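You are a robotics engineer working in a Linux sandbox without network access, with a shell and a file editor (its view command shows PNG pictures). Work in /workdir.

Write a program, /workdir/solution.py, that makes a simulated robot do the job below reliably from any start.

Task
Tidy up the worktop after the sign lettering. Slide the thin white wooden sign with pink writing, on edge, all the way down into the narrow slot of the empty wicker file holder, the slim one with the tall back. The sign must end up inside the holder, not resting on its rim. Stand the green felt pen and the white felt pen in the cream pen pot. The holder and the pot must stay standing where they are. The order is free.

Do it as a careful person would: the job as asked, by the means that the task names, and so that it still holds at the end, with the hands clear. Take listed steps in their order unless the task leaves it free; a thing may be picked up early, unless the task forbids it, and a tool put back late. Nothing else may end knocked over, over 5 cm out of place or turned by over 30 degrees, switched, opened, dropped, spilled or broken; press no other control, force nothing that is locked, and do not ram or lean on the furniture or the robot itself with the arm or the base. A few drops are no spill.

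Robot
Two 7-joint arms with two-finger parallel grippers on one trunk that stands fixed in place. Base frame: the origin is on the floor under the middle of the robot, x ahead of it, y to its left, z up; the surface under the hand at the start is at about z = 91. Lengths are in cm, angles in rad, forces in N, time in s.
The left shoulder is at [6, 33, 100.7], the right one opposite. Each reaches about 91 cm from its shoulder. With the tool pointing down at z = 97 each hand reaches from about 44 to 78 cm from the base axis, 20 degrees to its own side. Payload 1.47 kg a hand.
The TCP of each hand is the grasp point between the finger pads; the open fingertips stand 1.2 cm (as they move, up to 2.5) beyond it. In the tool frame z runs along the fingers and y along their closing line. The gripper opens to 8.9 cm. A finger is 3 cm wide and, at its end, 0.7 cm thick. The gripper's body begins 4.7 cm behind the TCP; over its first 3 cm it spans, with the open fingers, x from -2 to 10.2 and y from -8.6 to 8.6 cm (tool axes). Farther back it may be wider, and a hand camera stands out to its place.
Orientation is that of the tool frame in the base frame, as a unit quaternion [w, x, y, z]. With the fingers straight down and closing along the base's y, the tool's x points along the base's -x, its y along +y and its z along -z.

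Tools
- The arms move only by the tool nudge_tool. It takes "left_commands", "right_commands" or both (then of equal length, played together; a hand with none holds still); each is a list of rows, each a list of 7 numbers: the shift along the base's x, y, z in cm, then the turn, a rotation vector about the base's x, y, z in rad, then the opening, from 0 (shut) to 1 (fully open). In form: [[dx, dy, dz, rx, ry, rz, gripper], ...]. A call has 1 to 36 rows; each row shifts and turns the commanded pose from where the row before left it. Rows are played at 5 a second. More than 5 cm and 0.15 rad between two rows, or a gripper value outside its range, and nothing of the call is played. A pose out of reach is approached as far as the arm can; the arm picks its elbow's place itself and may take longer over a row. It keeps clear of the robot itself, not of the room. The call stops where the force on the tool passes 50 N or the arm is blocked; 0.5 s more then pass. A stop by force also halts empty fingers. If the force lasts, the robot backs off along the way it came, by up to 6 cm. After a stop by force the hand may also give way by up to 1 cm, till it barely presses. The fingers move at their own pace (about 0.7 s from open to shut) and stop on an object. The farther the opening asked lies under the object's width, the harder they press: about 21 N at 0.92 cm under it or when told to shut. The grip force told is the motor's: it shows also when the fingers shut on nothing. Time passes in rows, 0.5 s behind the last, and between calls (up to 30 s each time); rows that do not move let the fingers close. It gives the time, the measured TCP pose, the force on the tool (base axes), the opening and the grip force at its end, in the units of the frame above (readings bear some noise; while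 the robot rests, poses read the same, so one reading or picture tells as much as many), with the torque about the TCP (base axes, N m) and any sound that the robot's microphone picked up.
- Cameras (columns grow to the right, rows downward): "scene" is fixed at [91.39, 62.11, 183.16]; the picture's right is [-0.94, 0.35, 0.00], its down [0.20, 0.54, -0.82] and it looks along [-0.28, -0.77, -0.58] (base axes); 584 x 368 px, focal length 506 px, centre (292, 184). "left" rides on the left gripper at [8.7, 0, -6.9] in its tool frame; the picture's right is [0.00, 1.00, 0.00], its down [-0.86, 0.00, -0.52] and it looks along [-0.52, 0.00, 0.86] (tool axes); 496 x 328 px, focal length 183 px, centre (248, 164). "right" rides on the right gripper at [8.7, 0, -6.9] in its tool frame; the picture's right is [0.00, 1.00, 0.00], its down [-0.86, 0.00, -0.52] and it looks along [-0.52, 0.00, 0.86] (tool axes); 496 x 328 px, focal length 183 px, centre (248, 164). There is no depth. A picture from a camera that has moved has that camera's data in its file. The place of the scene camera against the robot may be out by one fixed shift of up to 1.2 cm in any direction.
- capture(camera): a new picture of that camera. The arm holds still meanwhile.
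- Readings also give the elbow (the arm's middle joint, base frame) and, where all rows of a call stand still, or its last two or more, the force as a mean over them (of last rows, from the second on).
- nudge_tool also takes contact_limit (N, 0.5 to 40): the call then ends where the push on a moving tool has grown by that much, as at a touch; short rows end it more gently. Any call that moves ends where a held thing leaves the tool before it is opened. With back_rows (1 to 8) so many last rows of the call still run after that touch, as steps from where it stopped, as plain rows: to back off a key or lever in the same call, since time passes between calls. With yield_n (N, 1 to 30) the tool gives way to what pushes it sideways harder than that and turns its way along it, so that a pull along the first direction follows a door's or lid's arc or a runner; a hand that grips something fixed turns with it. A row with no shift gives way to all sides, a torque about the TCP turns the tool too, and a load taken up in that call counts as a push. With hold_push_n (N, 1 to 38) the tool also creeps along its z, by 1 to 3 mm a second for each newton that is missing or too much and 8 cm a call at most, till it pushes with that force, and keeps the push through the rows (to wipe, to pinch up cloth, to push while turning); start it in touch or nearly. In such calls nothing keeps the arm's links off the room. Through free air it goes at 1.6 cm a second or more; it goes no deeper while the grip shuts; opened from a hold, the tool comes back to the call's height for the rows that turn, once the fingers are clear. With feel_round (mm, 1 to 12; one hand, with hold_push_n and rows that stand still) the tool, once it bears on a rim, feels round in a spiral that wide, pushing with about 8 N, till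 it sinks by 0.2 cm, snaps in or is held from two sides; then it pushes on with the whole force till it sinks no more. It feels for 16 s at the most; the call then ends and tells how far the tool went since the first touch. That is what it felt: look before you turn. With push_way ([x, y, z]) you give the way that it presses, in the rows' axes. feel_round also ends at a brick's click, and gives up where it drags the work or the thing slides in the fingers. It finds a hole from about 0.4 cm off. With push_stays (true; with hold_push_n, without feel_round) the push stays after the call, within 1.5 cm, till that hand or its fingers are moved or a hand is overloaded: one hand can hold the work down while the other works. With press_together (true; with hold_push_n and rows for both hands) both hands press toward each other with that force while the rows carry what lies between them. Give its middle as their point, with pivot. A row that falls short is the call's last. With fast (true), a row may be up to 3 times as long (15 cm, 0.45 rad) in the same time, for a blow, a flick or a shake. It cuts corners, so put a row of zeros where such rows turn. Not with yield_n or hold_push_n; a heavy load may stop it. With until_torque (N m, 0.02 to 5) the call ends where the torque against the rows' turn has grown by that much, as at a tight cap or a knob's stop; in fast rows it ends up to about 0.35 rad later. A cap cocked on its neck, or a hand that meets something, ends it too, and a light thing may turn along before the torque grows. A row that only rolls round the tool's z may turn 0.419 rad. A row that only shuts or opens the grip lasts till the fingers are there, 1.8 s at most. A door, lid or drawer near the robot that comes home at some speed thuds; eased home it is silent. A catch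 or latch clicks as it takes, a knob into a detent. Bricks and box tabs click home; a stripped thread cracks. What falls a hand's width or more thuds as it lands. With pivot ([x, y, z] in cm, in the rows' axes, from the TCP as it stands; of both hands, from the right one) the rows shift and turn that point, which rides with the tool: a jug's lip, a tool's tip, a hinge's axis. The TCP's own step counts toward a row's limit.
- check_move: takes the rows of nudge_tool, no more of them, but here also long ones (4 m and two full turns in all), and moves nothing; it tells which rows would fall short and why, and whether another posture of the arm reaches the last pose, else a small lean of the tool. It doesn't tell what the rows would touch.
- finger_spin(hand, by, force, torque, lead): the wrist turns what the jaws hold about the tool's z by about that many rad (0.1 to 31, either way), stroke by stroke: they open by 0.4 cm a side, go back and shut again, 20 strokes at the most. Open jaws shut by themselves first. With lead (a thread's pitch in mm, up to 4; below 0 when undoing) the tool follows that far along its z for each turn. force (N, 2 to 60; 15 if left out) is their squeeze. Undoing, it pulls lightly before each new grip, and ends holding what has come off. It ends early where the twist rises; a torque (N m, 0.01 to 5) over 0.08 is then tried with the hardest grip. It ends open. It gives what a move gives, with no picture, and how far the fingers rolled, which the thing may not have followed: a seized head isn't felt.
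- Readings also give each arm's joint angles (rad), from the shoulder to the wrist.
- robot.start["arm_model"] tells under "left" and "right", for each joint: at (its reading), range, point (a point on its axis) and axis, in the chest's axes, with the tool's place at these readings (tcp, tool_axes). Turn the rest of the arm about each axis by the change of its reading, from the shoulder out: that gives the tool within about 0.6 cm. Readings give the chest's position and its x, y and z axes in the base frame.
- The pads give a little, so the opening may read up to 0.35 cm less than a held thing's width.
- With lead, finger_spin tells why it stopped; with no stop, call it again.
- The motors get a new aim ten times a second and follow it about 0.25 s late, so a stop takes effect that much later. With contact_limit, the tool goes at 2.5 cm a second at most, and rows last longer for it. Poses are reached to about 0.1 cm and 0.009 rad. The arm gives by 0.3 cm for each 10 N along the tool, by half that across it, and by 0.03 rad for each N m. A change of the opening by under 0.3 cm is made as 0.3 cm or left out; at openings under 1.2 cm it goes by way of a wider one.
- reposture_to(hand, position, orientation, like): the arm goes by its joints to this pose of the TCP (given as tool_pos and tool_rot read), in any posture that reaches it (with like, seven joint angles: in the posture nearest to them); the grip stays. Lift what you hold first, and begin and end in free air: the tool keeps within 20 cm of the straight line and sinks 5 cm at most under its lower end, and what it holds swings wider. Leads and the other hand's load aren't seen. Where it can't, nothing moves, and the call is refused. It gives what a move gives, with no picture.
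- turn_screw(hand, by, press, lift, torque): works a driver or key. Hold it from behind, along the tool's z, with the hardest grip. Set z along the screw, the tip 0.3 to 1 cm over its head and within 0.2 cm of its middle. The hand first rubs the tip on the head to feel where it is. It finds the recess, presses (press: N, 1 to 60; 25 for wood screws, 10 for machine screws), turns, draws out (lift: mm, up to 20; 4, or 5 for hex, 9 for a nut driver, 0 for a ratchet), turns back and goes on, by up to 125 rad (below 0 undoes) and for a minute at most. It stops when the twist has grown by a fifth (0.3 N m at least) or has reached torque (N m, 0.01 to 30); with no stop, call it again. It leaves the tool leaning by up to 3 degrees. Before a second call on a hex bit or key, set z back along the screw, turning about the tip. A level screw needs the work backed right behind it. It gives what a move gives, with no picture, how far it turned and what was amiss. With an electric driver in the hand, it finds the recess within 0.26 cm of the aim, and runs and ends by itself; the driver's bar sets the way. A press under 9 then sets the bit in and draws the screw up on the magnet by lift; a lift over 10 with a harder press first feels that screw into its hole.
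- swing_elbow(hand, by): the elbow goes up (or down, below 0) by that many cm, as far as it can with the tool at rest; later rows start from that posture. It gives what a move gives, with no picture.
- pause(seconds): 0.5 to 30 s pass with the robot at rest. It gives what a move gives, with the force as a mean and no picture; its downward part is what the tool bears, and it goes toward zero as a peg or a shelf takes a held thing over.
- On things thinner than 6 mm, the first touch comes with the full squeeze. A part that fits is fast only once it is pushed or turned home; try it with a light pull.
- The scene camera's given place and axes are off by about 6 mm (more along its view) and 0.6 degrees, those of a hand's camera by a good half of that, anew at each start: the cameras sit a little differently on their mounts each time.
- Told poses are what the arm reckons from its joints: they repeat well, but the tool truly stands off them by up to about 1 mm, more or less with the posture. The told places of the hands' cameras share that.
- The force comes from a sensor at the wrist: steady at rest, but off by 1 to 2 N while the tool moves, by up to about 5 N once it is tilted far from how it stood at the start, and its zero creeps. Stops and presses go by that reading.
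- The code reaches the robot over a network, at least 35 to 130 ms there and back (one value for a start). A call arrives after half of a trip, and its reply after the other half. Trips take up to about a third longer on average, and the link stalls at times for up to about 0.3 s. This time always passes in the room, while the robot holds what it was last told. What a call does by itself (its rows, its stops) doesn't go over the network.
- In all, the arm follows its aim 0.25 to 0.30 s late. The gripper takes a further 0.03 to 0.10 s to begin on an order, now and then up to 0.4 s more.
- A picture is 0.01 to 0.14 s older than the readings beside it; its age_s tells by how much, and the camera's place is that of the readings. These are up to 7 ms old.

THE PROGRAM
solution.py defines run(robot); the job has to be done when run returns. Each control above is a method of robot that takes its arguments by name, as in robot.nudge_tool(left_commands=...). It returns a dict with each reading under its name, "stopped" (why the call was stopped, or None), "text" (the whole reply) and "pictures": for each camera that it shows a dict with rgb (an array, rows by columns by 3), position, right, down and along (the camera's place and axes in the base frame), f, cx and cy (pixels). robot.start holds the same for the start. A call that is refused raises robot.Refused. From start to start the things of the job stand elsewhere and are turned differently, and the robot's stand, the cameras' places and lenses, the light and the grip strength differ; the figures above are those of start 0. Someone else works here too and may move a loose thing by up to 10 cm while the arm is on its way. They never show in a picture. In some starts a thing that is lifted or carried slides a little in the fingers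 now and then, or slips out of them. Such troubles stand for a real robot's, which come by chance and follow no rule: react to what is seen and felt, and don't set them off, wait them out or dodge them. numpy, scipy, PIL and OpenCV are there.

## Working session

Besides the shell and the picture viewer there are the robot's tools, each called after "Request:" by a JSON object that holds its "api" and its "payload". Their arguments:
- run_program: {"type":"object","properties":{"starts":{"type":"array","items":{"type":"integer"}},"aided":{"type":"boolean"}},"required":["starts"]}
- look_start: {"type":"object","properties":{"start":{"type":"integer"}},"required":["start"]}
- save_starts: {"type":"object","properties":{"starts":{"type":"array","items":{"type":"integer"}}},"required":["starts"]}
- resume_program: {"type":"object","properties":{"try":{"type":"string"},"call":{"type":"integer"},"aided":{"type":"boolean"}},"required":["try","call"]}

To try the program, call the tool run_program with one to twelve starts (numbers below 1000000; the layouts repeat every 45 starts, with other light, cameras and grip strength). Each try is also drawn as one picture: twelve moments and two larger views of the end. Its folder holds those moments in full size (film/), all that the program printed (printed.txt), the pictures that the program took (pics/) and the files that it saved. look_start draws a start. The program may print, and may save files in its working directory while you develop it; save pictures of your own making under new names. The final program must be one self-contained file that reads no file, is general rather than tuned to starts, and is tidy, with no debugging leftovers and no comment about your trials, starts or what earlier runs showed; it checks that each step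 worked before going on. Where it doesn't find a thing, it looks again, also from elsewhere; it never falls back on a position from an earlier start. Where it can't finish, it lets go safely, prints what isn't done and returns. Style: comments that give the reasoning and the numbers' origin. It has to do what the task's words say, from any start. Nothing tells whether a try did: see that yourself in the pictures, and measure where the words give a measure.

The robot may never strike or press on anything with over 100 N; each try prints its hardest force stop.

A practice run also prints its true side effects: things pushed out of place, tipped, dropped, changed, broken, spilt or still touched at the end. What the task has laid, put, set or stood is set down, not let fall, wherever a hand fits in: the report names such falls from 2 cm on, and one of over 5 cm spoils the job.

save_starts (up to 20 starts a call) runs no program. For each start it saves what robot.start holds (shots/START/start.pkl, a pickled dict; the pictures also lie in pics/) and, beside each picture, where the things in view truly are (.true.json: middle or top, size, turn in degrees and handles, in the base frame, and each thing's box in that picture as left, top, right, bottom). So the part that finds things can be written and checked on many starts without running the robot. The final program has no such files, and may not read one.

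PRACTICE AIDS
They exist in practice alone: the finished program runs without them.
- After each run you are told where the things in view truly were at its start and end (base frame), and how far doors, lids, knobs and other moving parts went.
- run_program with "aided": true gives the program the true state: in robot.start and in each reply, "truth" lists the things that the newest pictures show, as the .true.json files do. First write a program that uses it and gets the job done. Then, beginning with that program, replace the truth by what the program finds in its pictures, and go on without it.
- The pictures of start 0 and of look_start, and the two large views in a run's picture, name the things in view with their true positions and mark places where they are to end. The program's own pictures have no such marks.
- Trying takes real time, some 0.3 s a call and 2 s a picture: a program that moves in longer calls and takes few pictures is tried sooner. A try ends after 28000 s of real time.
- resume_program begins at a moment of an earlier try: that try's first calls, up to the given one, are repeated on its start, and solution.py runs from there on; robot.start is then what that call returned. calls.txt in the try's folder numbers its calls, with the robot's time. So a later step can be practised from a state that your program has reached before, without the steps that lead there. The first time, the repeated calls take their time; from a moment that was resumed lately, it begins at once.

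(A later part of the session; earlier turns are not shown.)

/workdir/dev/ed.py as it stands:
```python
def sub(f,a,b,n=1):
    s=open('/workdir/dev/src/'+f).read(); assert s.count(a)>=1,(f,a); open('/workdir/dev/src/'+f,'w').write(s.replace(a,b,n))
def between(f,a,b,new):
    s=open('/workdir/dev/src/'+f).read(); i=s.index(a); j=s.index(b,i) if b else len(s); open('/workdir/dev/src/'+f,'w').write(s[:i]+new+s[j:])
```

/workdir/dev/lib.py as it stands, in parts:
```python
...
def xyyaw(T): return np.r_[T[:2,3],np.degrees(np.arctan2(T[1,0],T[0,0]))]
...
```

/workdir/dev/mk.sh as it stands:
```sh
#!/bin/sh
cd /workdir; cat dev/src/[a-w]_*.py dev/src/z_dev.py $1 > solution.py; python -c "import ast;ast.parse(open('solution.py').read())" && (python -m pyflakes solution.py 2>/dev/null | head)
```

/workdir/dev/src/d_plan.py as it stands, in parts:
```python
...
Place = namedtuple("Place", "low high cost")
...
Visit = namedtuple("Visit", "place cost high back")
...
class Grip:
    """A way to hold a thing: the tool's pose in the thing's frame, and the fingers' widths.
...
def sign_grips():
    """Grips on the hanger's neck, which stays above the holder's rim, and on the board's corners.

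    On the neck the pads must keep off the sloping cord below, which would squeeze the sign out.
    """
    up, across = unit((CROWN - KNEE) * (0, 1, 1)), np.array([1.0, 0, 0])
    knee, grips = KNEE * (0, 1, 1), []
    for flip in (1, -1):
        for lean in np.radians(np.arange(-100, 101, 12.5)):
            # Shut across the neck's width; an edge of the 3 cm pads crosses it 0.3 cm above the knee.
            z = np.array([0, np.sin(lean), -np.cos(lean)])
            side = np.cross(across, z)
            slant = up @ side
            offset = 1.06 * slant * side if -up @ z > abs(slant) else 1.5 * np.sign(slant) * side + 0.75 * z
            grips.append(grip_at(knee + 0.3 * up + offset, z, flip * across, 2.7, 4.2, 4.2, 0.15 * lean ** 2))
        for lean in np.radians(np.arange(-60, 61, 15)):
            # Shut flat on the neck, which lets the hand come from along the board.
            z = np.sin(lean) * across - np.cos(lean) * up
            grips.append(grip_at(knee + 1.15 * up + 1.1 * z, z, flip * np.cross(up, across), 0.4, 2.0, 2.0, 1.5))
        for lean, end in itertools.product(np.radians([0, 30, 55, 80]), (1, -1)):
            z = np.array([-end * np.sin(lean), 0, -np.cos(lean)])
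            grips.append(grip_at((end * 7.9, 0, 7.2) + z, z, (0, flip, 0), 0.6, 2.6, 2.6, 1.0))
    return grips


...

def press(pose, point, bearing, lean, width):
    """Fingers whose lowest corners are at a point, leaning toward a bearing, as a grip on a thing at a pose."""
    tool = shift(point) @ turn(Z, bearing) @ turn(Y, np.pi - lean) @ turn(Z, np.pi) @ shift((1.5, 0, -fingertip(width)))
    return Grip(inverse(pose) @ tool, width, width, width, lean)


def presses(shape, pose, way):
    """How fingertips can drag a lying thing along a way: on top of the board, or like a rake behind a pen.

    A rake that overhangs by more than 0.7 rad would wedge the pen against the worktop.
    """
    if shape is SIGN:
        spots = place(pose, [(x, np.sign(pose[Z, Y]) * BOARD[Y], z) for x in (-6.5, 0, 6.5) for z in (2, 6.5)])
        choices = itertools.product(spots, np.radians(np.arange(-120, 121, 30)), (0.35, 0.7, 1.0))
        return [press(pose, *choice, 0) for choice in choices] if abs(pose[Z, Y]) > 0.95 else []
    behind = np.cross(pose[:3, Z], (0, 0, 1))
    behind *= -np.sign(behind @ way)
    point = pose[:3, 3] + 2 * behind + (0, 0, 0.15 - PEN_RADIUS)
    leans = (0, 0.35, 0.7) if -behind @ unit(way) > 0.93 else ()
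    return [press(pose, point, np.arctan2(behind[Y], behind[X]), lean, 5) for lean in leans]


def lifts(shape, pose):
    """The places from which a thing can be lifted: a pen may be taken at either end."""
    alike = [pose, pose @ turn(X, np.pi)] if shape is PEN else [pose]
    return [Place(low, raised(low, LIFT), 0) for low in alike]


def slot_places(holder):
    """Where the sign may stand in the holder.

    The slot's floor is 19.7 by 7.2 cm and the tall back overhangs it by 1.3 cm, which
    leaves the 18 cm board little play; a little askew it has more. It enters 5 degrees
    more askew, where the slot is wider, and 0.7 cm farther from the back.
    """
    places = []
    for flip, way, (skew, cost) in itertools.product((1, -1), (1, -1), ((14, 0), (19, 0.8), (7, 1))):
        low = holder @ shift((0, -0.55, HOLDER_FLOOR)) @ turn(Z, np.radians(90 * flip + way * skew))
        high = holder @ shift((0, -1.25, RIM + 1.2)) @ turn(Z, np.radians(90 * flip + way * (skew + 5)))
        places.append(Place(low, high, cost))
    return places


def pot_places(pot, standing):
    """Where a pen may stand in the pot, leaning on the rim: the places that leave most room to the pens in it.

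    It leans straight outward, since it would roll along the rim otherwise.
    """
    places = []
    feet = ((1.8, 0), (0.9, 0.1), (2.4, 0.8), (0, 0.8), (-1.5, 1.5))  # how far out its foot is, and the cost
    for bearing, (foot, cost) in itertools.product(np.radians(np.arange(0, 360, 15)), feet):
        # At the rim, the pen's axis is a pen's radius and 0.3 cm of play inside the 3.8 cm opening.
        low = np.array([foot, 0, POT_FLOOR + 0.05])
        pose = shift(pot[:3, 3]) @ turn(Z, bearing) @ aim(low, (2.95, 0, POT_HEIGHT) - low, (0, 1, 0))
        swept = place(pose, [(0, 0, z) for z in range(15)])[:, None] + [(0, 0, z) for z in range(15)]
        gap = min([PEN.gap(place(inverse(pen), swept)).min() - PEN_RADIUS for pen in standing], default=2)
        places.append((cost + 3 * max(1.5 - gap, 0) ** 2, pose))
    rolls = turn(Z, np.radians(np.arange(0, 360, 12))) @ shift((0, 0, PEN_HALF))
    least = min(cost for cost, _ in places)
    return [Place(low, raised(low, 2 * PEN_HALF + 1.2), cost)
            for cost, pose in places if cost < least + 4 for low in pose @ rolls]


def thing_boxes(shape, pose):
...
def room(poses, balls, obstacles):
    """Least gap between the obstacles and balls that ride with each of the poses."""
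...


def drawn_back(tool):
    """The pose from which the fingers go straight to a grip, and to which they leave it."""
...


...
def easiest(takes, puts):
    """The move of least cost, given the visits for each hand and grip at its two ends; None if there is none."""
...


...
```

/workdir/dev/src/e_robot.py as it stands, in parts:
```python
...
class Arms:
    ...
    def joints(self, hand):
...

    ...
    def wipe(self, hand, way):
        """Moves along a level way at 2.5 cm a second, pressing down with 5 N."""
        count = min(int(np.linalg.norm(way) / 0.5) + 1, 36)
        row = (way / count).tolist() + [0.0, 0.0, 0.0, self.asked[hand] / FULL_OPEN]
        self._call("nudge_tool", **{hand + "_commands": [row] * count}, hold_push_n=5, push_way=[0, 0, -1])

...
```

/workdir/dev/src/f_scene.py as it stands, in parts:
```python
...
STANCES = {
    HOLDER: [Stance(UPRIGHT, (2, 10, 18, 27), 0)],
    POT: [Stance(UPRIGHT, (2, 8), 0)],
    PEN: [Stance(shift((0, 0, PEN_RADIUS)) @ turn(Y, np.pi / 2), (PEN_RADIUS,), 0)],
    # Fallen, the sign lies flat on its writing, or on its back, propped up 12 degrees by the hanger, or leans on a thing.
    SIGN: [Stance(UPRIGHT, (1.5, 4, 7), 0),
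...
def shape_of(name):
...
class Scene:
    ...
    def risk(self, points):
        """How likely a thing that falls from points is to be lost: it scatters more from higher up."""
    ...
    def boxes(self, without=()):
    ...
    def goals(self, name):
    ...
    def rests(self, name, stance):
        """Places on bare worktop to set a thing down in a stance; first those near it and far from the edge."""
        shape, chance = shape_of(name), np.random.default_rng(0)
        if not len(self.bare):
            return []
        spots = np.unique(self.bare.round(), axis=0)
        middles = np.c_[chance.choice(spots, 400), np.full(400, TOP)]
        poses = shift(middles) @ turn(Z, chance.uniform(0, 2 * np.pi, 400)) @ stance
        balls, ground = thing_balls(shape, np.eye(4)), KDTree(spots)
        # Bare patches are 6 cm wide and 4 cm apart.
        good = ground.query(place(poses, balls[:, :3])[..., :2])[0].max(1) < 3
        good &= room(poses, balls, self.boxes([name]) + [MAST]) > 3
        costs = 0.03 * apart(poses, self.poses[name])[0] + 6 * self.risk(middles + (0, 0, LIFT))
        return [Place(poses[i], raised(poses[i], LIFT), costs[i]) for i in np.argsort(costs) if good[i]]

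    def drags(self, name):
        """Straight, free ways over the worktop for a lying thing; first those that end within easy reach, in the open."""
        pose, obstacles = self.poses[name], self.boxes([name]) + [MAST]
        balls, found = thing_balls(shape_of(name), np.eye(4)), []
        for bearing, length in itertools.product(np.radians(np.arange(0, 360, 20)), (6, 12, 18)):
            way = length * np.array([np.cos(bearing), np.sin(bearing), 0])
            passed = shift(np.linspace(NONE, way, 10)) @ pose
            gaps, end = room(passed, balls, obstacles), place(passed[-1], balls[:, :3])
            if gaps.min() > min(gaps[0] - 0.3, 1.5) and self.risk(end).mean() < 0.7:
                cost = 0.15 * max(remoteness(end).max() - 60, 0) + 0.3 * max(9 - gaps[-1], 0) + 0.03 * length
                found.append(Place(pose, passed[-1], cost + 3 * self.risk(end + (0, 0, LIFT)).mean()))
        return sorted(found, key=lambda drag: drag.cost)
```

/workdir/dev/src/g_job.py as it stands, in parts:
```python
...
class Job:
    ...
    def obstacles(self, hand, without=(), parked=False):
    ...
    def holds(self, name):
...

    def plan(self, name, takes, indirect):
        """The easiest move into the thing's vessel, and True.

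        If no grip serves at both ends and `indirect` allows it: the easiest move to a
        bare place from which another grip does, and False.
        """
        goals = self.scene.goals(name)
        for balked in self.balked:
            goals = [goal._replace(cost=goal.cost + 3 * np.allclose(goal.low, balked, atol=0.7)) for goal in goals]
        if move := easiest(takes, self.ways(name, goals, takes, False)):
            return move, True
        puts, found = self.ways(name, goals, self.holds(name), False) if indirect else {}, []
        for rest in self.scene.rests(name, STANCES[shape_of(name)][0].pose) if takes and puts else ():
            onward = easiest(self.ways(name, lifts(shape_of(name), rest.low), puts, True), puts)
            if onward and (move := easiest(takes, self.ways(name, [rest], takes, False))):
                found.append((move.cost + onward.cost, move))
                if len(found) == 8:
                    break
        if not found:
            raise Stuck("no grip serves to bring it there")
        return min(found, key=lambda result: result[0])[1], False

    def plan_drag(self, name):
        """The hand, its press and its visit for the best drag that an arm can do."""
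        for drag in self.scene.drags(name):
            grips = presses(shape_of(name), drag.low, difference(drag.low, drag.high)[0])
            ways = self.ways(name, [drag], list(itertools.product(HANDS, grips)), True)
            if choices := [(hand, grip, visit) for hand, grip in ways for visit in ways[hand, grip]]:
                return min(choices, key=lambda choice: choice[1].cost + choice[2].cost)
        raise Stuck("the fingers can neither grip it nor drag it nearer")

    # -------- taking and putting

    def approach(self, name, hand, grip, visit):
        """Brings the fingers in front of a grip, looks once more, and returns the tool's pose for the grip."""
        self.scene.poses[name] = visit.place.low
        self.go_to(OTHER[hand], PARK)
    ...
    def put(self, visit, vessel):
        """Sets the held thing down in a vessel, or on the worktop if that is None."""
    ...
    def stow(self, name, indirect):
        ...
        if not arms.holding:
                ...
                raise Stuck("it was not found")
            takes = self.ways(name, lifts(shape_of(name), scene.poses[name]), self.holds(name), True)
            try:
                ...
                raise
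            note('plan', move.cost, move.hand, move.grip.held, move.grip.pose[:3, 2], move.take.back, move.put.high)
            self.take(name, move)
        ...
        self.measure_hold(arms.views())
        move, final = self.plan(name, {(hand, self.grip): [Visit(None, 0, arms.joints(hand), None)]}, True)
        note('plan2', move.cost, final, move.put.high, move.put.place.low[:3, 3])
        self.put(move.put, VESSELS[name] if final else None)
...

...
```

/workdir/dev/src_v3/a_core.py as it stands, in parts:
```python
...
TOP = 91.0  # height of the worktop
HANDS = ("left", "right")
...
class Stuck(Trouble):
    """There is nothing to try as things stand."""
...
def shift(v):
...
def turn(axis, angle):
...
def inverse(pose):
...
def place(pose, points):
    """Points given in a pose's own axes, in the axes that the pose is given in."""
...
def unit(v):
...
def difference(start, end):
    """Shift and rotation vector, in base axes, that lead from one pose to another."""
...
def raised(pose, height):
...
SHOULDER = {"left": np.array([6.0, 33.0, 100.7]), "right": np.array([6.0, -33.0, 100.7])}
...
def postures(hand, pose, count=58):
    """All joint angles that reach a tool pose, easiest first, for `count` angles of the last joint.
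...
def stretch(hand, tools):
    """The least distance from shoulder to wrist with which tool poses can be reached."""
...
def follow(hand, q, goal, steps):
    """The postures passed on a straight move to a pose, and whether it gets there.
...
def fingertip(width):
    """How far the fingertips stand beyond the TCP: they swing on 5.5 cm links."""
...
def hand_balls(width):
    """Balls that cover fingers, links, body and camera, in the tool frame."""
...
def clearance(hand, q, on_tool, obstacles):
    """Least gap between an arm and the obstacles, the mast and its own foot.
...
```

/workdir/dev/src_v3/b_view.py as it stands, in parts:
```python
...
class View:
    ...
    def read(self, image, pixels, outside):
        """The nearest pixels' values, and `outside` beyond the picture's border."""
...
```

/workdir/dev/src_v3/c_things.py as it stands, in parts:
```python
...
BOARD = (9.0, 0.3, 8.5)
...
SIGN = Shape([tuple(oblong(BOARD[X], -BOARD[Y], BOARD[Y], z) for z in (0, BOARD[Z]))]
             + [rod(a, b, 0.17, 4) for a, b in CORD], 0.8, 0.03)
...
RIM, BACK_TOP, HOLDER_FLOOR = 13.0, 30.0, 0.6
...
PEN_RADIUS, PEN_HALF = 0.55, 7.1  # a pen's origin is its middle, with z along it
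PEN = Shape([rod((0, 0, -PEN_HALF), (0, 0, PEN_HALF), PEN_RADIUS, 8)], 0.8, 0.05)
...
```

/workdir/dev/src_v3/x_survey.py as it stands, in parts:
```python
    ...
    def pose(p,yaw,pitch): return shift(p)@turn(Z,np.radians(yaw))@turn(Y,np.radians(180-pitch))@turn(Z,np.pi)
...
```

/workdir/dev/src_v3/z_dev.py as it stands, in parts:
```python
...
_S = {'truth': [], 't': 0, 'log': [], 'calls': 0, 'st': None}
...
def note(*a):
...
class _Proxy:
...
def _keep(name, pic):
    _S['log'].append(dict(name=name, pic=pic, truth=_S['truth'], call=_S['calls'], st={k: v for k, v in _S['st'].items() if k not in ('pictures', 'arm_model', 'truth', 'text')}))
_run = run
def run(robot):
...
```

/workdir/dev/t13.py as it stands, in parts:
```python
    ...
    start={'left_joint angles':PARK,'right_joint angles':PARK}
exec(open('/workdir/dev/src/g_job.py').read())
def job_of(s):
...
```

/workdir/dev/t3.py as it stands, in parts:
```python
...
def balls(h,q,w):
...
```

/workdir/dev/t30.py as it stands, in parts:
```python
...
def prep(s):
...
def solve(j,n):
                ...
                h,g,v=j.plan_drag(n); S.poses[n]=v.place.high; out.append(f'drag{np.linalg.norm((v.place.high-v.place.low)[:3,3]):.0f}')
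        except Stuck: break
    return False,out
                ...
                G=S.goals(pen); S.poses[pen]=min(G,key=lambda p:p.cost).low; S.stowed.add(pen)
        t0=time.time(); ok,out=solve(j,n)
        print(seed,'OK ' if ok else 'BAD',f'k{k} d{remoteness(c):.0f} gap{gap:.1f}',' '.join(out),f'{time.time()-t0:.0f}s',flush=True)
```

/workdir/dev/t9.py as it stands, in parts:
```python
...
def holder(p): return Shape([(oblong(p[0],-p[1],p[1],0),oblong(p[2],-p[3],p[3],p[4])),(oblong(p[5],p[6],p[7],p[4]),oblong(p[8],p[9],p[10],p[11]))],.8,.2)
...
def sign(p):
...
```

```bash
cd /workdir; cat > /tmp/e2.py <<'E'
exec(open('/workdir/dev/ed.py').read())
between('d_plan.py','def slot_places(','def pot_places(', '''def slot_places(holder):
    """Where the sign may stand in the holder.

    The slot's floor is 19.7 by 7.2 cm and the tall back overhangs it by 1.3 cm, which
    leaves the 18 cm board little play; a little askew it has more. It enters 0.7 cm farther
    from the back, and more askew, as the mouth is wider. Tilted backward, it brings the
    neck 3 cm nearer to a hand that could not reach otherwise.
    """
    places = []
    # Degrees askew and tilted at the floor, the same at the mouth, and the cost.
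    entries = ((14, 0, 19, 0, 0), (19, 0, 24, 0, 0.8), (7, 0, 12, 0, 1), (17.5, 4, 14, 12, 2.5))
    for flip, way, (skew, tilt, skew_high, tilt_high, cost) in itertools.product((90, -90), (1, -1), entries):
        low = shift((0, -0.55, HOLDER_FLOOR)) @ turn(Z, np.radians(flip + way * skew)) @ turn(X, np.radians(-tilt))
        high = shift((0, -1.25, RIM + 1.2)) @ turn(Z, np.radians(flip + way * skew_high)) @ turn(X, np.radians(-tilt_high))
        places.append(Place(holder @ low, holder @ high, cost))
    return places


''')
sub('d_plan.py','2.7, 4.2, 4.2,','2.7, 4.2, 3.6,')
between('g_job.py','    def plan_drag(','    # -------- taking and putting','''    def plan_drag(self, name):
        """The hand, its press and its visit for a drag; if possible one after which the thing can be gripped."""
        shape, drags = shape_of(name), self.scene.drags(name)
        enough = (drag for drag in drags if self.ways(name, lifts(shape, drag.high), self.holds(name), True))
        for drag in itertools.chain(enough, drags):
            grips = presses(shape, drag.low, difference(drag.low, drag.high)[0])
            ways = self.ways(name, [drag], list(itertools.product(HANDS, grips)), True)
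            if choices := [(hand, grip, visit) for hand, grip in ways for visit in ways[hand, grip]]:
                return min(choices, key=lambda choice: choice[1].cost + choice[2].cost)
        raise Stuck("the fingers can neither grip it nor drag it nearer")

''')
sub('f_scene.py','(6, 12, 18)):','(6, 12, 18, 26)):')
sub('e_robot.py','at 2.5 cm a second,','at 2.5 cm a second or a little more,')
E
python /tmp/e2.py; sh dev/mk.sh; export OMP_NUM_THREADS=1 OPENBLAS_NUM_THREADS=1; python dev/t13.py 11; cat > dev/t36.py <<'E'
exec(open("/workdir/dev/t30.py").read().split("\nif __name__")[0])
r=np.random.default_rng(0)
for k in range(8):
    j=prep(11); S=j.scene; S.poses['holder']=shift(np.r_[r.normal(0,.25,2),0])@S.poses['holder']@turn(Z,r.normal(0,.012))
    for pen in ('green pen','white pen'):
        G=S.goals(pen); S.poses[pen]=min(G,key=lambda p:p.cost).low; S.stowed.add(pen)
    puts=j.ways('sign',S.goals('sign'),j.holds('sign'),False)
    print([(round(float(min(x.cost for x in v)),1),g.held) for (h,g),v in puts.items()],solve(j,'sign'))
E
python dev/t36.py; for a in 2 6 47 51; do python dev/t30.py sign $a $((a+1)); done
```

```text
11 green 1.6 r 3s | white 2.2 r 4s | sign NONE
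[] (False, [])
[] (False, [])
[] (False, [])
[] (False, [])
[] (False, [])
[] (False, [])
[] (False, [])
[] (False, [])
2 BAD k1 d78 gap11.5 drag6 drag6 drag6 drag6 10s
6 OK  k1 d76 gap13.3 drag18 put10 3s
47 BAD k1 d85 gap18.5 drag12 drag6 drag6 drag6 10s
51 OK  k1 d76 gap8.8 drag6 drag18 rest4 put2 13s
```

```bash
cd /workdir; cat > dev/t37.py <<'E'
exec(open("/workdir/dev/t30.py").read().split("\nif __name__")[0])
j=prep(11); S=j.scene
for pen in ('green pen','white pen'):
    G=S.goals(pen); S.poses[pen]=min(G,key=lambda p:p.cost).low; S.stowed.add(pen)
obs=j.obstacles('left',['sign'],True)
for p in S.goals('sign'):
  for g in j.grips['sign']:
    T=np.array([p.low@g.pose,p.high@g.pose]); B=hand_balls(g.loose)
    if stretch('left',T).max()<64.8 and room(T,B,obs).min()>-.3:
        q=postures('left',T[0]); c=clearance('left',q,B,obs); k=np.argsort(-c)[:6]
        up,a=follow('left',q[k],T[1],4); out,b=follow('left',q[k],drawn_back(T[0]),2)
        print(p.cost,g.held,g.pose[:3,2],'st',stretch('left',T),'room',room(T,B,obs),'clr',c[k][:3],a*1,b*1,clearance('left',up,B,obs).min(1)[:3],clearance('left',out,B,obs).min(1)[:3],up[0,-1])
E
python dev/t37.py; cat > dev/t38.py <<'E'
exec(open("/workdir/dev/t30.py").read().replace("t0=time.time(); ok","""print(xyyaw(P),xyyaw(S.poses['holder']),S.poses['pot'][:2,3])
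        for d in S.drags(n)[:12]: print(difference(d.low,d.high)[0],round(d.cost,1),len(j.ways(n,lifts(shape_of(n),d.high),j.holds(n),True)))
        t0=time.time(); ok"""))
E
python dev/t38.py sign 2 3
```

```text
[ 79.77  29.02 113.86] [ 53.9  27.4 -78. ] [69.8 -0.3]
[-4.6   3.86  0.  ] 4.2 0
[-3.  -5.2  0. ] 4.3 0
[-1.04 -5.91  0.  ] 4.3 0
[-4.6  -3.86  0.  ] 4.4 0
[-5.64  2.05  0.  ] 4.4 0
[-3.   5.2  0. ] 4.5 0
[-5.64 -2.05  0.  ] 4.5 0
[-6.  0.  0.] 4.5 0
[ 1.04 -5.91  0.  ] 4.8 0
[-1.04  5.91  0.  ] 4.9 0
[ -2.08 -11.82   0.  ] 5.0 0
[-9.19  7.71  0.  ] 5.2 0
2 BAD k1 d78 gap11.5 drag6 drag6 drag6 drag6 10s
```

```bash
cd /workdir; cat > /tmp/e3.py <<'E'
exec(open('/workdir/dev/ed.py').read())
sub('d_plan.py','(17.5, 4, 14, 12, 2.5))','(18, 4, 21, 11, 2.5), (16, 4, 11, 15, 2.5))')
sub('d_plan.py','np.arange(-100, 101, 12.5)','np.arange(-150, 101, 12.5)')
between('g_job.py','        puts, found = self.ways(name, goals','    def plan_drag(','''        shape, puts = shape_of(name), self.ways(name, goals, self.holds(name), False) if indirect else {}
        for stance in STANCES[shape][:3] if takes and puts else ():
            found = []
            for rest in self.scene.rests(name, stance.pose):
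                move = easiest(takes, self.ways(name, [rest], takes, False))
                if move and (onward := easiest(self.ways(name, lifts(shape, rest.low), puts, True), puts)):
                    found.append((move.cost + onward.cost, move))
                    if len(found) == 8:
                        break
            if found:
                return min(found, key=lambda result: result[0])[1], False
        raise Stuck("no grip serves to bring it there")

''')
E
python /tmp/e3.py; sh dev/mk.sh; export OMP_NUM_THREADS=1 OPENBLAS_NUM_THREADS=1; (python dev/t36.py >/tmp/a.txt &);  for a in 2 6 47 51 11 56; do python dev/t30.py sign $a $((a+1)); done; cat /tmp/a.txt
```

```text
2 BAD k1 d78 gap11.5 drag12 drag6 drag6 drag6 12s
6 OK  k1 d76 gap13.3 drag6 rest9 put3 6s
47 BAD k1 d85 gap18.5 drag12 drag6 drag6 drag6 14s
51 OK  k1 d76 gap8.8 drag6 drag6 rest4 put3 9s
11 OK  k1 d57 gap10.6 put8 0s
56 OK  k1 d60 gap10.3 put8 0s
[(7.3, 2.7), (7.2, 2.7)] (True, ['rest2', 'put9'])
[(7.2, 2.7), (7.2, 2.7)] (True, ['rest2', 'put8'])
[(6.9, 2.7), (6.9, 2.7)] (True, ['rest2', 'put8'])
[(6.8, 2.7), (6.7, 2.7)] (True, ['rest2', 'put8'])
[(6.2, 2.7), (6.2, 2.7)] (True, ['rest2', 'put7'])
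[(6.8, 2.7), (6.7, 2.7)] (True, ['rest2', 'put8'])
[(6.9, 2.7), (6.8, 2.7)] (True, ['rest2', 'put8'])
[(7.7, 2.7), (7.6, 2.7)] (True, ['rest2', 'put9'])
```

```bash
cd /workdir; cat > dev/t38.py <<'E'
exec(open("/workdir/dev/t30.py").read().replace("t0=time.time(); ok","""print(xyyaw(P),P[:3,2],xyyaw(S.poses['holder']),S.poses['pot'][:2,3])
        for dx in range(3,-25,-3):
            row=''
            for dy in range(21,-31,-3):
                Q=shift((dx,dy,0))@P
                if room(Q,B,S.boxes(W))<0: row+='#'; continue
                tk=j.ways(n,lifts(SIGN,Q),j.holds(n),True); row+='.' if not tk else 'P' if easiest(tk,j.ways(n,S.goals(n),tk,False)) else 't'
            print('%3d'%dx,row)
        t0=time.time(); ok"""))
E
python dev/t38.py sign 2 3;python dev/t38.py sign 47 48
```

```text
[ 79.77  29.02 113.86] [0.91 0.4  0.  ] [ 53.9  27.4 -78. ] [69.8 -0.3]
  3 ..................
  0 tt................
 -3 ttt........ttt....
 -6 ttt........tttt..#
 -9 ttt........ttt####
-12 tttt....####t#####
-15 tttt.#############
-18 ttP##########t####
-21 PPP##########P####
-24 PPP###########P###
2 BAD k1 d78 gap11.5 drag12 drag6 drag6 drag6 13s
[ 87.18  34.05 123.61] [0.83 0.55 0.  ] [ 53.9  27.4 -78. ] [69.8 -0.3]
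  3 ..................
  0 ..................
 -3 ..................
 -6 ..................
 -9 ttt..........tt...
-12 tttt.........tt...
-15 ttttt........tttt#
-18 tttttt...#####tt##
-21 tttttt..######t###
-24 tttttP############
47 BAD k1 d85 gap18.5 drag12 drag6 drag6 drag6 13s
```

```bash
cd /workdir; cat > dev/t38.py <<'E'
exec(open("/workdir/dev/t30.py").read().replace("t0=time.time(); ok","""
        for d in S.drags(n):
            tk=j.ways(n,lifts(SIGN,d.high),j.holds(n),True)
            if tk:
                gr=presses(SIGN,d.low,None); w=j.ways(n,[d],list(itertools.product(HANDS,gr)),True)
                print(difference(d.low,d.high)[0],round(d.cost,1),[(h,g.pose[:3,2].round(1).tolist()) for h,g in tk][:3],len(w))
        h,g,v=j.plan_drag(n); print('chosen',difference(v.place.low,v.place.high)[0]); S.poses[n]=v.place.high
        tk=j.ways(n,lifts(SIGN,S.poses[n]),j.holds(n),True)
        for st in STANCES[SIGN][:3]:
            R=S.rests(n,st.pose); print(len(R),sum(bool(j.ways(n,[r],tk,False)) for r in R))
        t0=time.time(); ok"""))
E
python dev/t38.py sign 2 3
```

```text
[ -2.08 -11.82   0.  ] 5.0 [('left', [0.0, -0.5, 0.9])] 3
[ -3.13 -17.73   0.  ] 5.5 [('left', [0.0, -0.5, 0.9])] 0
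chosen [ -2.08 -11.82   0.  ]
167 0
55 1
59 0
2 BAD k1 d78 gap11.5 drag6 drag6 drag6 drag6 12s
```

```bash
cd /workdir; cat > dev/t38.py <<'E'
exec(open("/workdir/dev/t30.py").read().replace("t0=time.time(); ok","""
        rad=unit((c-min(SHOULDER.values(),key=lambda a:np.linalg.norm(a-c)))[:2]); print('  at',c[:2].round(),'psi %.0f'%np.degrees(np.arccos(abs(rad@P[:2,2]))),'pot',(S.poses['pot'][:2,3]-c[:2]).round(),'holder',(S.poses['holder'][:2,3]-c[:2]).round(),'gaps',[round(float(room(P,B,thing_boxes(shape_of(k),S.poses[k])))) for k in('pot','holder','sign')],'drags',len(S.drags(n)),
          [int(bool(j.ways(n,[Place(Q,raised(Q,5),0) for L in lifts(PEN,P) for Q in [L.low@shift((0,0,6.5))@turn(X,a)@shift((0,0,-6.5))]],j.holds(n),True))) for a in(-.7,-.35,.35,.7)])
        t0=time.time(); ok"""))
E
for a in 6 27 39 57 60 64 67 73 84; do python dev/t38.py pen $a $((a+1)); done
```

```text
  at [88. -3.] psi 73 pot [-6. -0.] holder [-35.  16.] gaps [0, 23, 14] drags 11 [0, 0, 0, 0]
6 BAD k0 d87 gap-0.3  3s
  at [80.  3.] psi 41 pot [-2. -6.] holder [ 4. 18.] gaps [0, 0, 13] drags 10 [0, 0, 0, 0]
27 BAD k0 d80 gap-0.4  2s
  at [ 73. -10.] psi 88 pot [5. 2.] holder [-13.  12.] gaps [0, 3, 27] drags 14 [0, 0, 1, 1]
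39 BAD k0 d71 gap-0.1  2s
  at [79. -2.] psi 80 pot [  4. -11.] holder [-16.   9.] gaps [1, 1, 37] drags 7 [0, 0, 0, 0]
57 BAD k0 d79 gap0.7  2s
  at [82.  7.] psi 17 pot [-7. -9.] holder [-28.  -6.] gaps [4, 13, 18] drags 24 [0, 0, 1, 1]
60 BAD k0 d81 gap4.3  2s
  at [ 84. -15.] psi 78 pot [ 3. 14.] holder [-41.  31.] gaps [5, 32, 54] drags 13 [1, 0, 0, 0]
64 BAD k0 d80 gap4.9  3s
  at [ 75. -14.] psi 88 pot [9. 4.] holder [-10.  26.] gaps [4, 14, 40] drags 25 [1, 0, 0, 1]
67 BAD k0 d72 gap4.3  3s
  at [82. -5.] psi 24 pot [4. 8.] holder [-22.  15.] gaps [3, 8, 36] drags 21 [1, 1, 0, 0]
73 BAD k0 d80 gap3.2  2s
  at [ 85. -24.] psi 89 pot [-7. 15.] holder [-25.  26.] gaps [5, 20, 44] drags 9 [0, 0, 0, 1]
84 BAD k0 d79 gap5.1  2s
```

```bash
cd /workdir; cat > /tmp/e4.py <<'E'
exec(open('/workdir/dev/ed.py').read())
between('d_plan.py','def press(','def lifts(','''def presses(shape, pose, way):
    """How fingertips can drag a lying thing along a way: on top of the board, or like a rake behind a pen.

    A rake that overhangs by more than 0.7 rad would wedge the pen against the worktop.
    """
    if shape is SIGN:
        width, bearings = 0, np.radians(np.arange(-120, 121, 30))
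        spots = place(pose, [(x, np.sign(pose[Z, Y]) * BOARD[Y], z) for x in (-6.5, 0, 6.5) for z in (2, 6.5)])
        leans = (0.35, 0.7, 1.0) if abs(pose[Z, Y]) > 0.95 else ()
    else:
        behind = np.cross(pose[:3, Z], (0, 0, 1))
        behind *= -np.sign(behind @ way)
        width, bearings = 3.5, [np.arctan2(behind[Y], behind[X])]
        spots = place(pose, [(0, 0, z) for z in (-1.5, 0, 1.5)]) + 2 * behind + (0, 0, 0.15 - PEN_RADIUS)
        leans = (0, 0.35, 0.7) if -behind @ unit(way) > 0.9 else ()
    # The spot is where the fingertips' lowest corners go.
    return [Grip(inverse(pose) @ shift(spot) @ turn(Z, bearing) @ turn(Y, np.pi - lean)
                 @ shift((-1.5, 0, -fingertip(width))) @ turn(Z, roll), width, width, width, lean)
            for spot, bearing, lean, roll in itertools.product(spots, bearings, leans, (0, np.pi))]


''')
sub('f_scene.py','''            gaps, end = room(passed, balls, obstacles), place(passed[-1], balls[:, :3])
            if gaps.min() > min(gaps[0] - 0.3, 1.5) and self.risk(end).mean() < 0.7:''','''            gaps, (start, end) = room(passed, balls, obstacles), place(passed[[0, -1]], balls[:, :3])
            if gaps.min() > min(gaps[0] - 0.3, 1.5) and self.risk(end).mean() < max(0.6, self.risk(start).mean()):''')
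sub('f_scene.py','chance.choice(spots, 400), np.full(400, TOP)]','chance.choice(spots, count), np.full(count, TOP)]')
sub('f_scene.py','2 * np.pi, 400))','2 * np.pi, count))')
sub('f_scene.py','shape, chance = shape_of(name), np.random.default_rng(0)','shape, chance, count = shape_of(name), np.random.default_rng(0), 600')
E
python /tmp/e4.py; sh dev/mk.sh; export OMP_NUM_THREADS=1 OPENBLAS_NUM_THREADS=1; (for a in 2 6 47 51 7 10 49; do python dev/t30.py sign $a $((a+1)); done > /tmp/a.txt &) ; for a in 6 27 39 57 60 64 67 73 84 28 62; do python dev/t30.py pen $a $((a+1)); done; sleep 20; cat /tmp/a.txt
```

```text
6 BAD k0 d87 gap-0.3  3s
27 BAD k0 d80 gap-0.4  2s
39 BAD k0 d71 gap-0.1  3s
57 BAD k0 d79 gap0.7  2s
60 BAD k0 d81 gap4.3  2s
64 BAD k0 d80 gap4.9  3s
67 OK  k0 d72 gap4.3 drag6 put3 3s
73 BAD k0 d80 gap3.2  2s
84 BAD k0 d79 gap5.1  2s
28 OK  k0 d71 gap2.4 drag12 put7 3s
62 OK  k0 d68 gap4.1 drag18 put2 5s
2 BAD k1 d78 gap11.5 drag12 drag6 drag6 drag6 14s
6 BAD k1 d76 gap13.3 drag6 drag6 drag6 drag6 16s
47 BAD k1 d85 gap18.5 drag12 drag6 drag6 drag6 14s
```

```bash
cd /workdir; cat > /tmp/e5.py <<'E'
exec(open('/workdir/dev/ed.py').read())
between('g_job.py','    def plan_drag(','    # -------- taking and putting','''    def takes(self, name, pose):
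        return self.ways(name, lifts(shape_of(name), pose), self.holds(name), True)

    def plan_drag(self, name):
        """The hand, its press and its visit for the best drag after which there is a plan, or else for the best of all."""
        possible = []
        for drag in self.scene.drags(name):
            grips = presses(shape_of(name), drag.low, difference(drag.low, drag.high)[0])
            ways = self.ways(name, [drag], list(itertools.product(HANDS, grips)), True)
            if choices := [(hand, grip, visit) for hand, grip in ways for visit in ways[hand, grip]]:
                possible.append(min(choices, key=lambda choice: choice[1].cost + choice[2].cost))
                if self.plan(name, self.takes(name, drag.high), True):
                    return possible[-1]
        if not possible:
            raise Stuck("the fingers can neither grip it nor drag it nearer")
        return possible[0]

''')
between('g_job.py','    def plan(self','    def takes(','''    def plan(self, name, takes, indirect):
        """The easiest move into the thing's vessel, and True; None if there is none.

        If no grip serves at both ends and `indirect` allows it: the easiest move to a
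        bare place from which another grip does, and False.
        """
        goals = self.scene.goals(name)
        for balked in self.balked:
            goals = [goal._replace(cost=goal.cost + 3 * np.allclose(goal.low, balked, atol=0.7)) for goal in goals]
        if move := easiest(takes, self.ways(name, goals, takes, False)):
            return move, True
        puts = self.ways(name, goals, self.holds(name), False) if indirect and takes else {}
        for stance in STANCES[shape_of(name)][:3] if puts else ():
            found = []
            for rest in self.scene.rests(name, stance.pose):
                move = easiest(takes, self.ways(name, [rest], takes, False))
                if move and (onward := easiest(self.ways(name, lifts(shape_of(name), rest.low), puts, True), puts)):
                    found.append((move.cost + onward.cost, move))
                    if len(found) == 8:
                        break
            if found:
                return min(found, key=lambda result: result[0])[1], False
        return None

''')
between('g_job.py','            takes = self.ways(name, lifts(shape_of(name), scene','            note(\'plan\'','''            plan = self.plan(name, self.takes(name, scene.poses[name]), indirect)
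            if not plan and indirect:
                return self.drag(name)
            if not plan:
                raise Stuck("no grip serves to bring it there in one move")
            move = plan[0]
''')
sub('g_job.py','''        move, final = self.plan(name, {(hand, self.grip): [Visit(None, 0, arms.joints(hand), None)]}, True)
''','''        plan = self.plan(name, {(hand, self.grip): [Visit(None, 0, arms.joints(hand), None)]}, True)
        if not plan:
            raise Stuck("this grip does not serve to bring it there")
        move, final = plan
''')
s=open('/workdir/dev/t30.py').read()
a=s.index('            try:\n                m,final'); b=s.index('        except Stuck: break')
s=s[:a]+'''            if p:=j.plan(n,j.takes(n,S.poses[n]),True):
                m,final=p; S.poses[n]=m.put.place.low
                out.append(f"{'put' if final else 'rest'}{m.cost:.0f}")
                if final: return True,out
            else:
                h,g,v=j.plan_drag(n); S.poses[n]=v.place.high; out.append(f'drag{np.linalg.norm((v.place.high-v.place.low)[:3,3]):.0f}')
'''+s[b:]
open('/workdir/dev/t30.py','w').write(s)
E
python /tmp/e5.py; sh dev/mk.sh; export OMP_NUM_THREADS=1 OPENBLAS_NUM_THREADS=1; (for a in 2 6 47 51 7 10 49; do python dev/t30.py sign $a $((a+1)); done > /tmp/a.txt &) ; cat > dev/t38.py <<'E'
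exec(open("/workdir/dev/t30.py").read().replace("t0=time.time(); ok","""
        print(c,P[:3,2],j.e,[(difference(d.low,d.high)[0][:2].round().tolist(),len(presses(PEN,P,difference(d.low,d.high)[0]))) for d in S.drags(n)])
        for g in presses(PEN,P,np.array([-1,0,0.]))[6:12]:
            T=P@g.pose; Bh=hand_balls(3.5); ob=j.obstacles('right',[n],True); q=postures('right',T); print(T[:3,2],stretch('right',T).round(1),room(T,Bh,ob).round(1),len(q),clearance('right',q,Bh,ob).max() if len(q) else '')
        t0=time.time(); ok"""))
E
for a in 64 84; do python dev/t38.py pen $a $((a+1)); done; sleep 150; cat /tmp/a.txt
```

```text
[ 83.97 -15.45  91.55] [-0.42  0.91  0.  ] -16.6 [([-24.0, 9.0], 0), ([-17.0, 6.0], 0), ([-14.0, 12.0], 0), ([-20.0, 17.0], 0), ([-13.0, 23.0], 0), ([-9.0, 8.0], 0), ([-11.0, 4.0], 0), ([-9.0, 16.0], 0), ([-6.0, 10.0], 0), ([-6.0, 2.0], 0), ([-5.0, 4.0], 0), ([-3.0, 5.0], 0), ([-1.0, 6.0], 0)]
[ 0.  0. -1.] 77.8 2.0 0 
[ 0.  0. -1.] 77.8 2.0 0 
[ 0.31  0.14 -0.94] 68.4 3.8 0 
[ 0.31  0.14 -0.94] 68.4 3.8 0 
[ 0.58  0.27 -0.76] 60.5 5.9 14 5.9486275590069475
[ 0.58  0.27 -0.76] 60.5 5.9 21 5.948627559006939
64 BAD k0 d80 gap4.9  0s
[ 84.65 -23.72  91.55] [ 0.13 -0.99  0.  ] -26.6 [([-26.0, 0.0], 18), ([-18.0, 0.0], 18), ([6.0, 2.0], 18), ([5.0, 4.0], 0), ([3.0, 5.0], 0), ([6.0, 10.0], 0), ([1.0, 6.0], 0), ([2.0, 12.0], 0), ([9.0, 8.0], 0), ([3.0, 18.0], 0), ([5.0, 26.0], 0), ([11.0, 4.0], 18)]
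[ 0.  0. -1.] 77.1 7.3 0 
[ 0.  0. -1.] 77.1 7.3 0 
[ 0.34  0.05 -0.94] 67.6 5.8 0 
[ 0.34  0.05 -0.94] 67.6 5.8 0 
[ 0.64  0.09 -0.76] 59.5 4.6 23 4.606514610912923
[ 0.64  0.09 -0.76] 59.5 4.6 28 4.60651461091293
84 BAD k0 d79 gap5.1  0s
2 BAD k1 d78 gap11.5 drag6 drag6 drag6 drag6 52s
6 OK  k1 d76 gap13.3 drag18 put10 31s
47 BAD k1 d85 gap18.5 drag12 drag6 drag6 drag6 29s
```

```bash
cd /workdir; cat > /tmp/e6.py <<'E'
exec(open('/workdir/dev/ed.py').read())
between('z_dev.py','_run = run',None,'''_run, _print, _events = run, print, []
def print(*a, **k):
    s = ' '.join(map(str, a)); _print(s, flush=True)
    if s[:1] not in '[ ': _events.append(f"{_S['t']:.0f}s " + s[-400:].replace('it slipped out of the fingers', 'SLIP'))
    elif '] drag ' in s: _events.append('DRAG')
    elif '] plan2' in s and 'False' in s: _events.append('REST')
def _verdict():
    T = [t for e in _S['log'][-7:] for t in e['truth'] if 'centre' in t]; last = lambda n: [t for t in T if t['name'] == n][-1:]
    out = []
    for pot in last('pen pot'):
        pens = {tuple(np.round(t['centre'])): t for t in T if t['name'] == 'felt pen'}.values()
        out += [f"r{np.linalg.norm((np.array(t['centre']) - pot['centre'])[:2]):.1f}t{min(t['tilt'], 180 - t['tilt']):.0f}" for t in pens]
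    for h in last('leaflet basket'):
        for t in last('wooden plaque'):
            out.append(f"sign{place(inverse(shift((*h['centre'][:2], TOP)) @ turn(Z, np.radians(h['yaw']))), [t['centre']])[0].round(1)} t{t['tilt']}")
    return ' '.join(out)
def run(robot):
    p = _Proxy(robot); t = time.process_time()
    for c, pic in robot.start['pictures'].items(): _keep(c, pic)
    try: _run(p)
    except Exception: print(traceback.format_exc()[-900:])
    finally: pickle.dump(_S['log'], open('log.pkl', 'wb'))
    _print(' ' * 3000, '|'.join(_events), '\\nEND', _verdict(), 'cpu', round(time.process_time() - t), 'pics', len(_S['log']))
''')
E
python /tmp/e6.py; sh dev/mk.sh; df -h /workdir | tail -1; du -sh runs
```

```text
/dev/vda        252G  3.0G   79G   4% /
1.3G	runs
```

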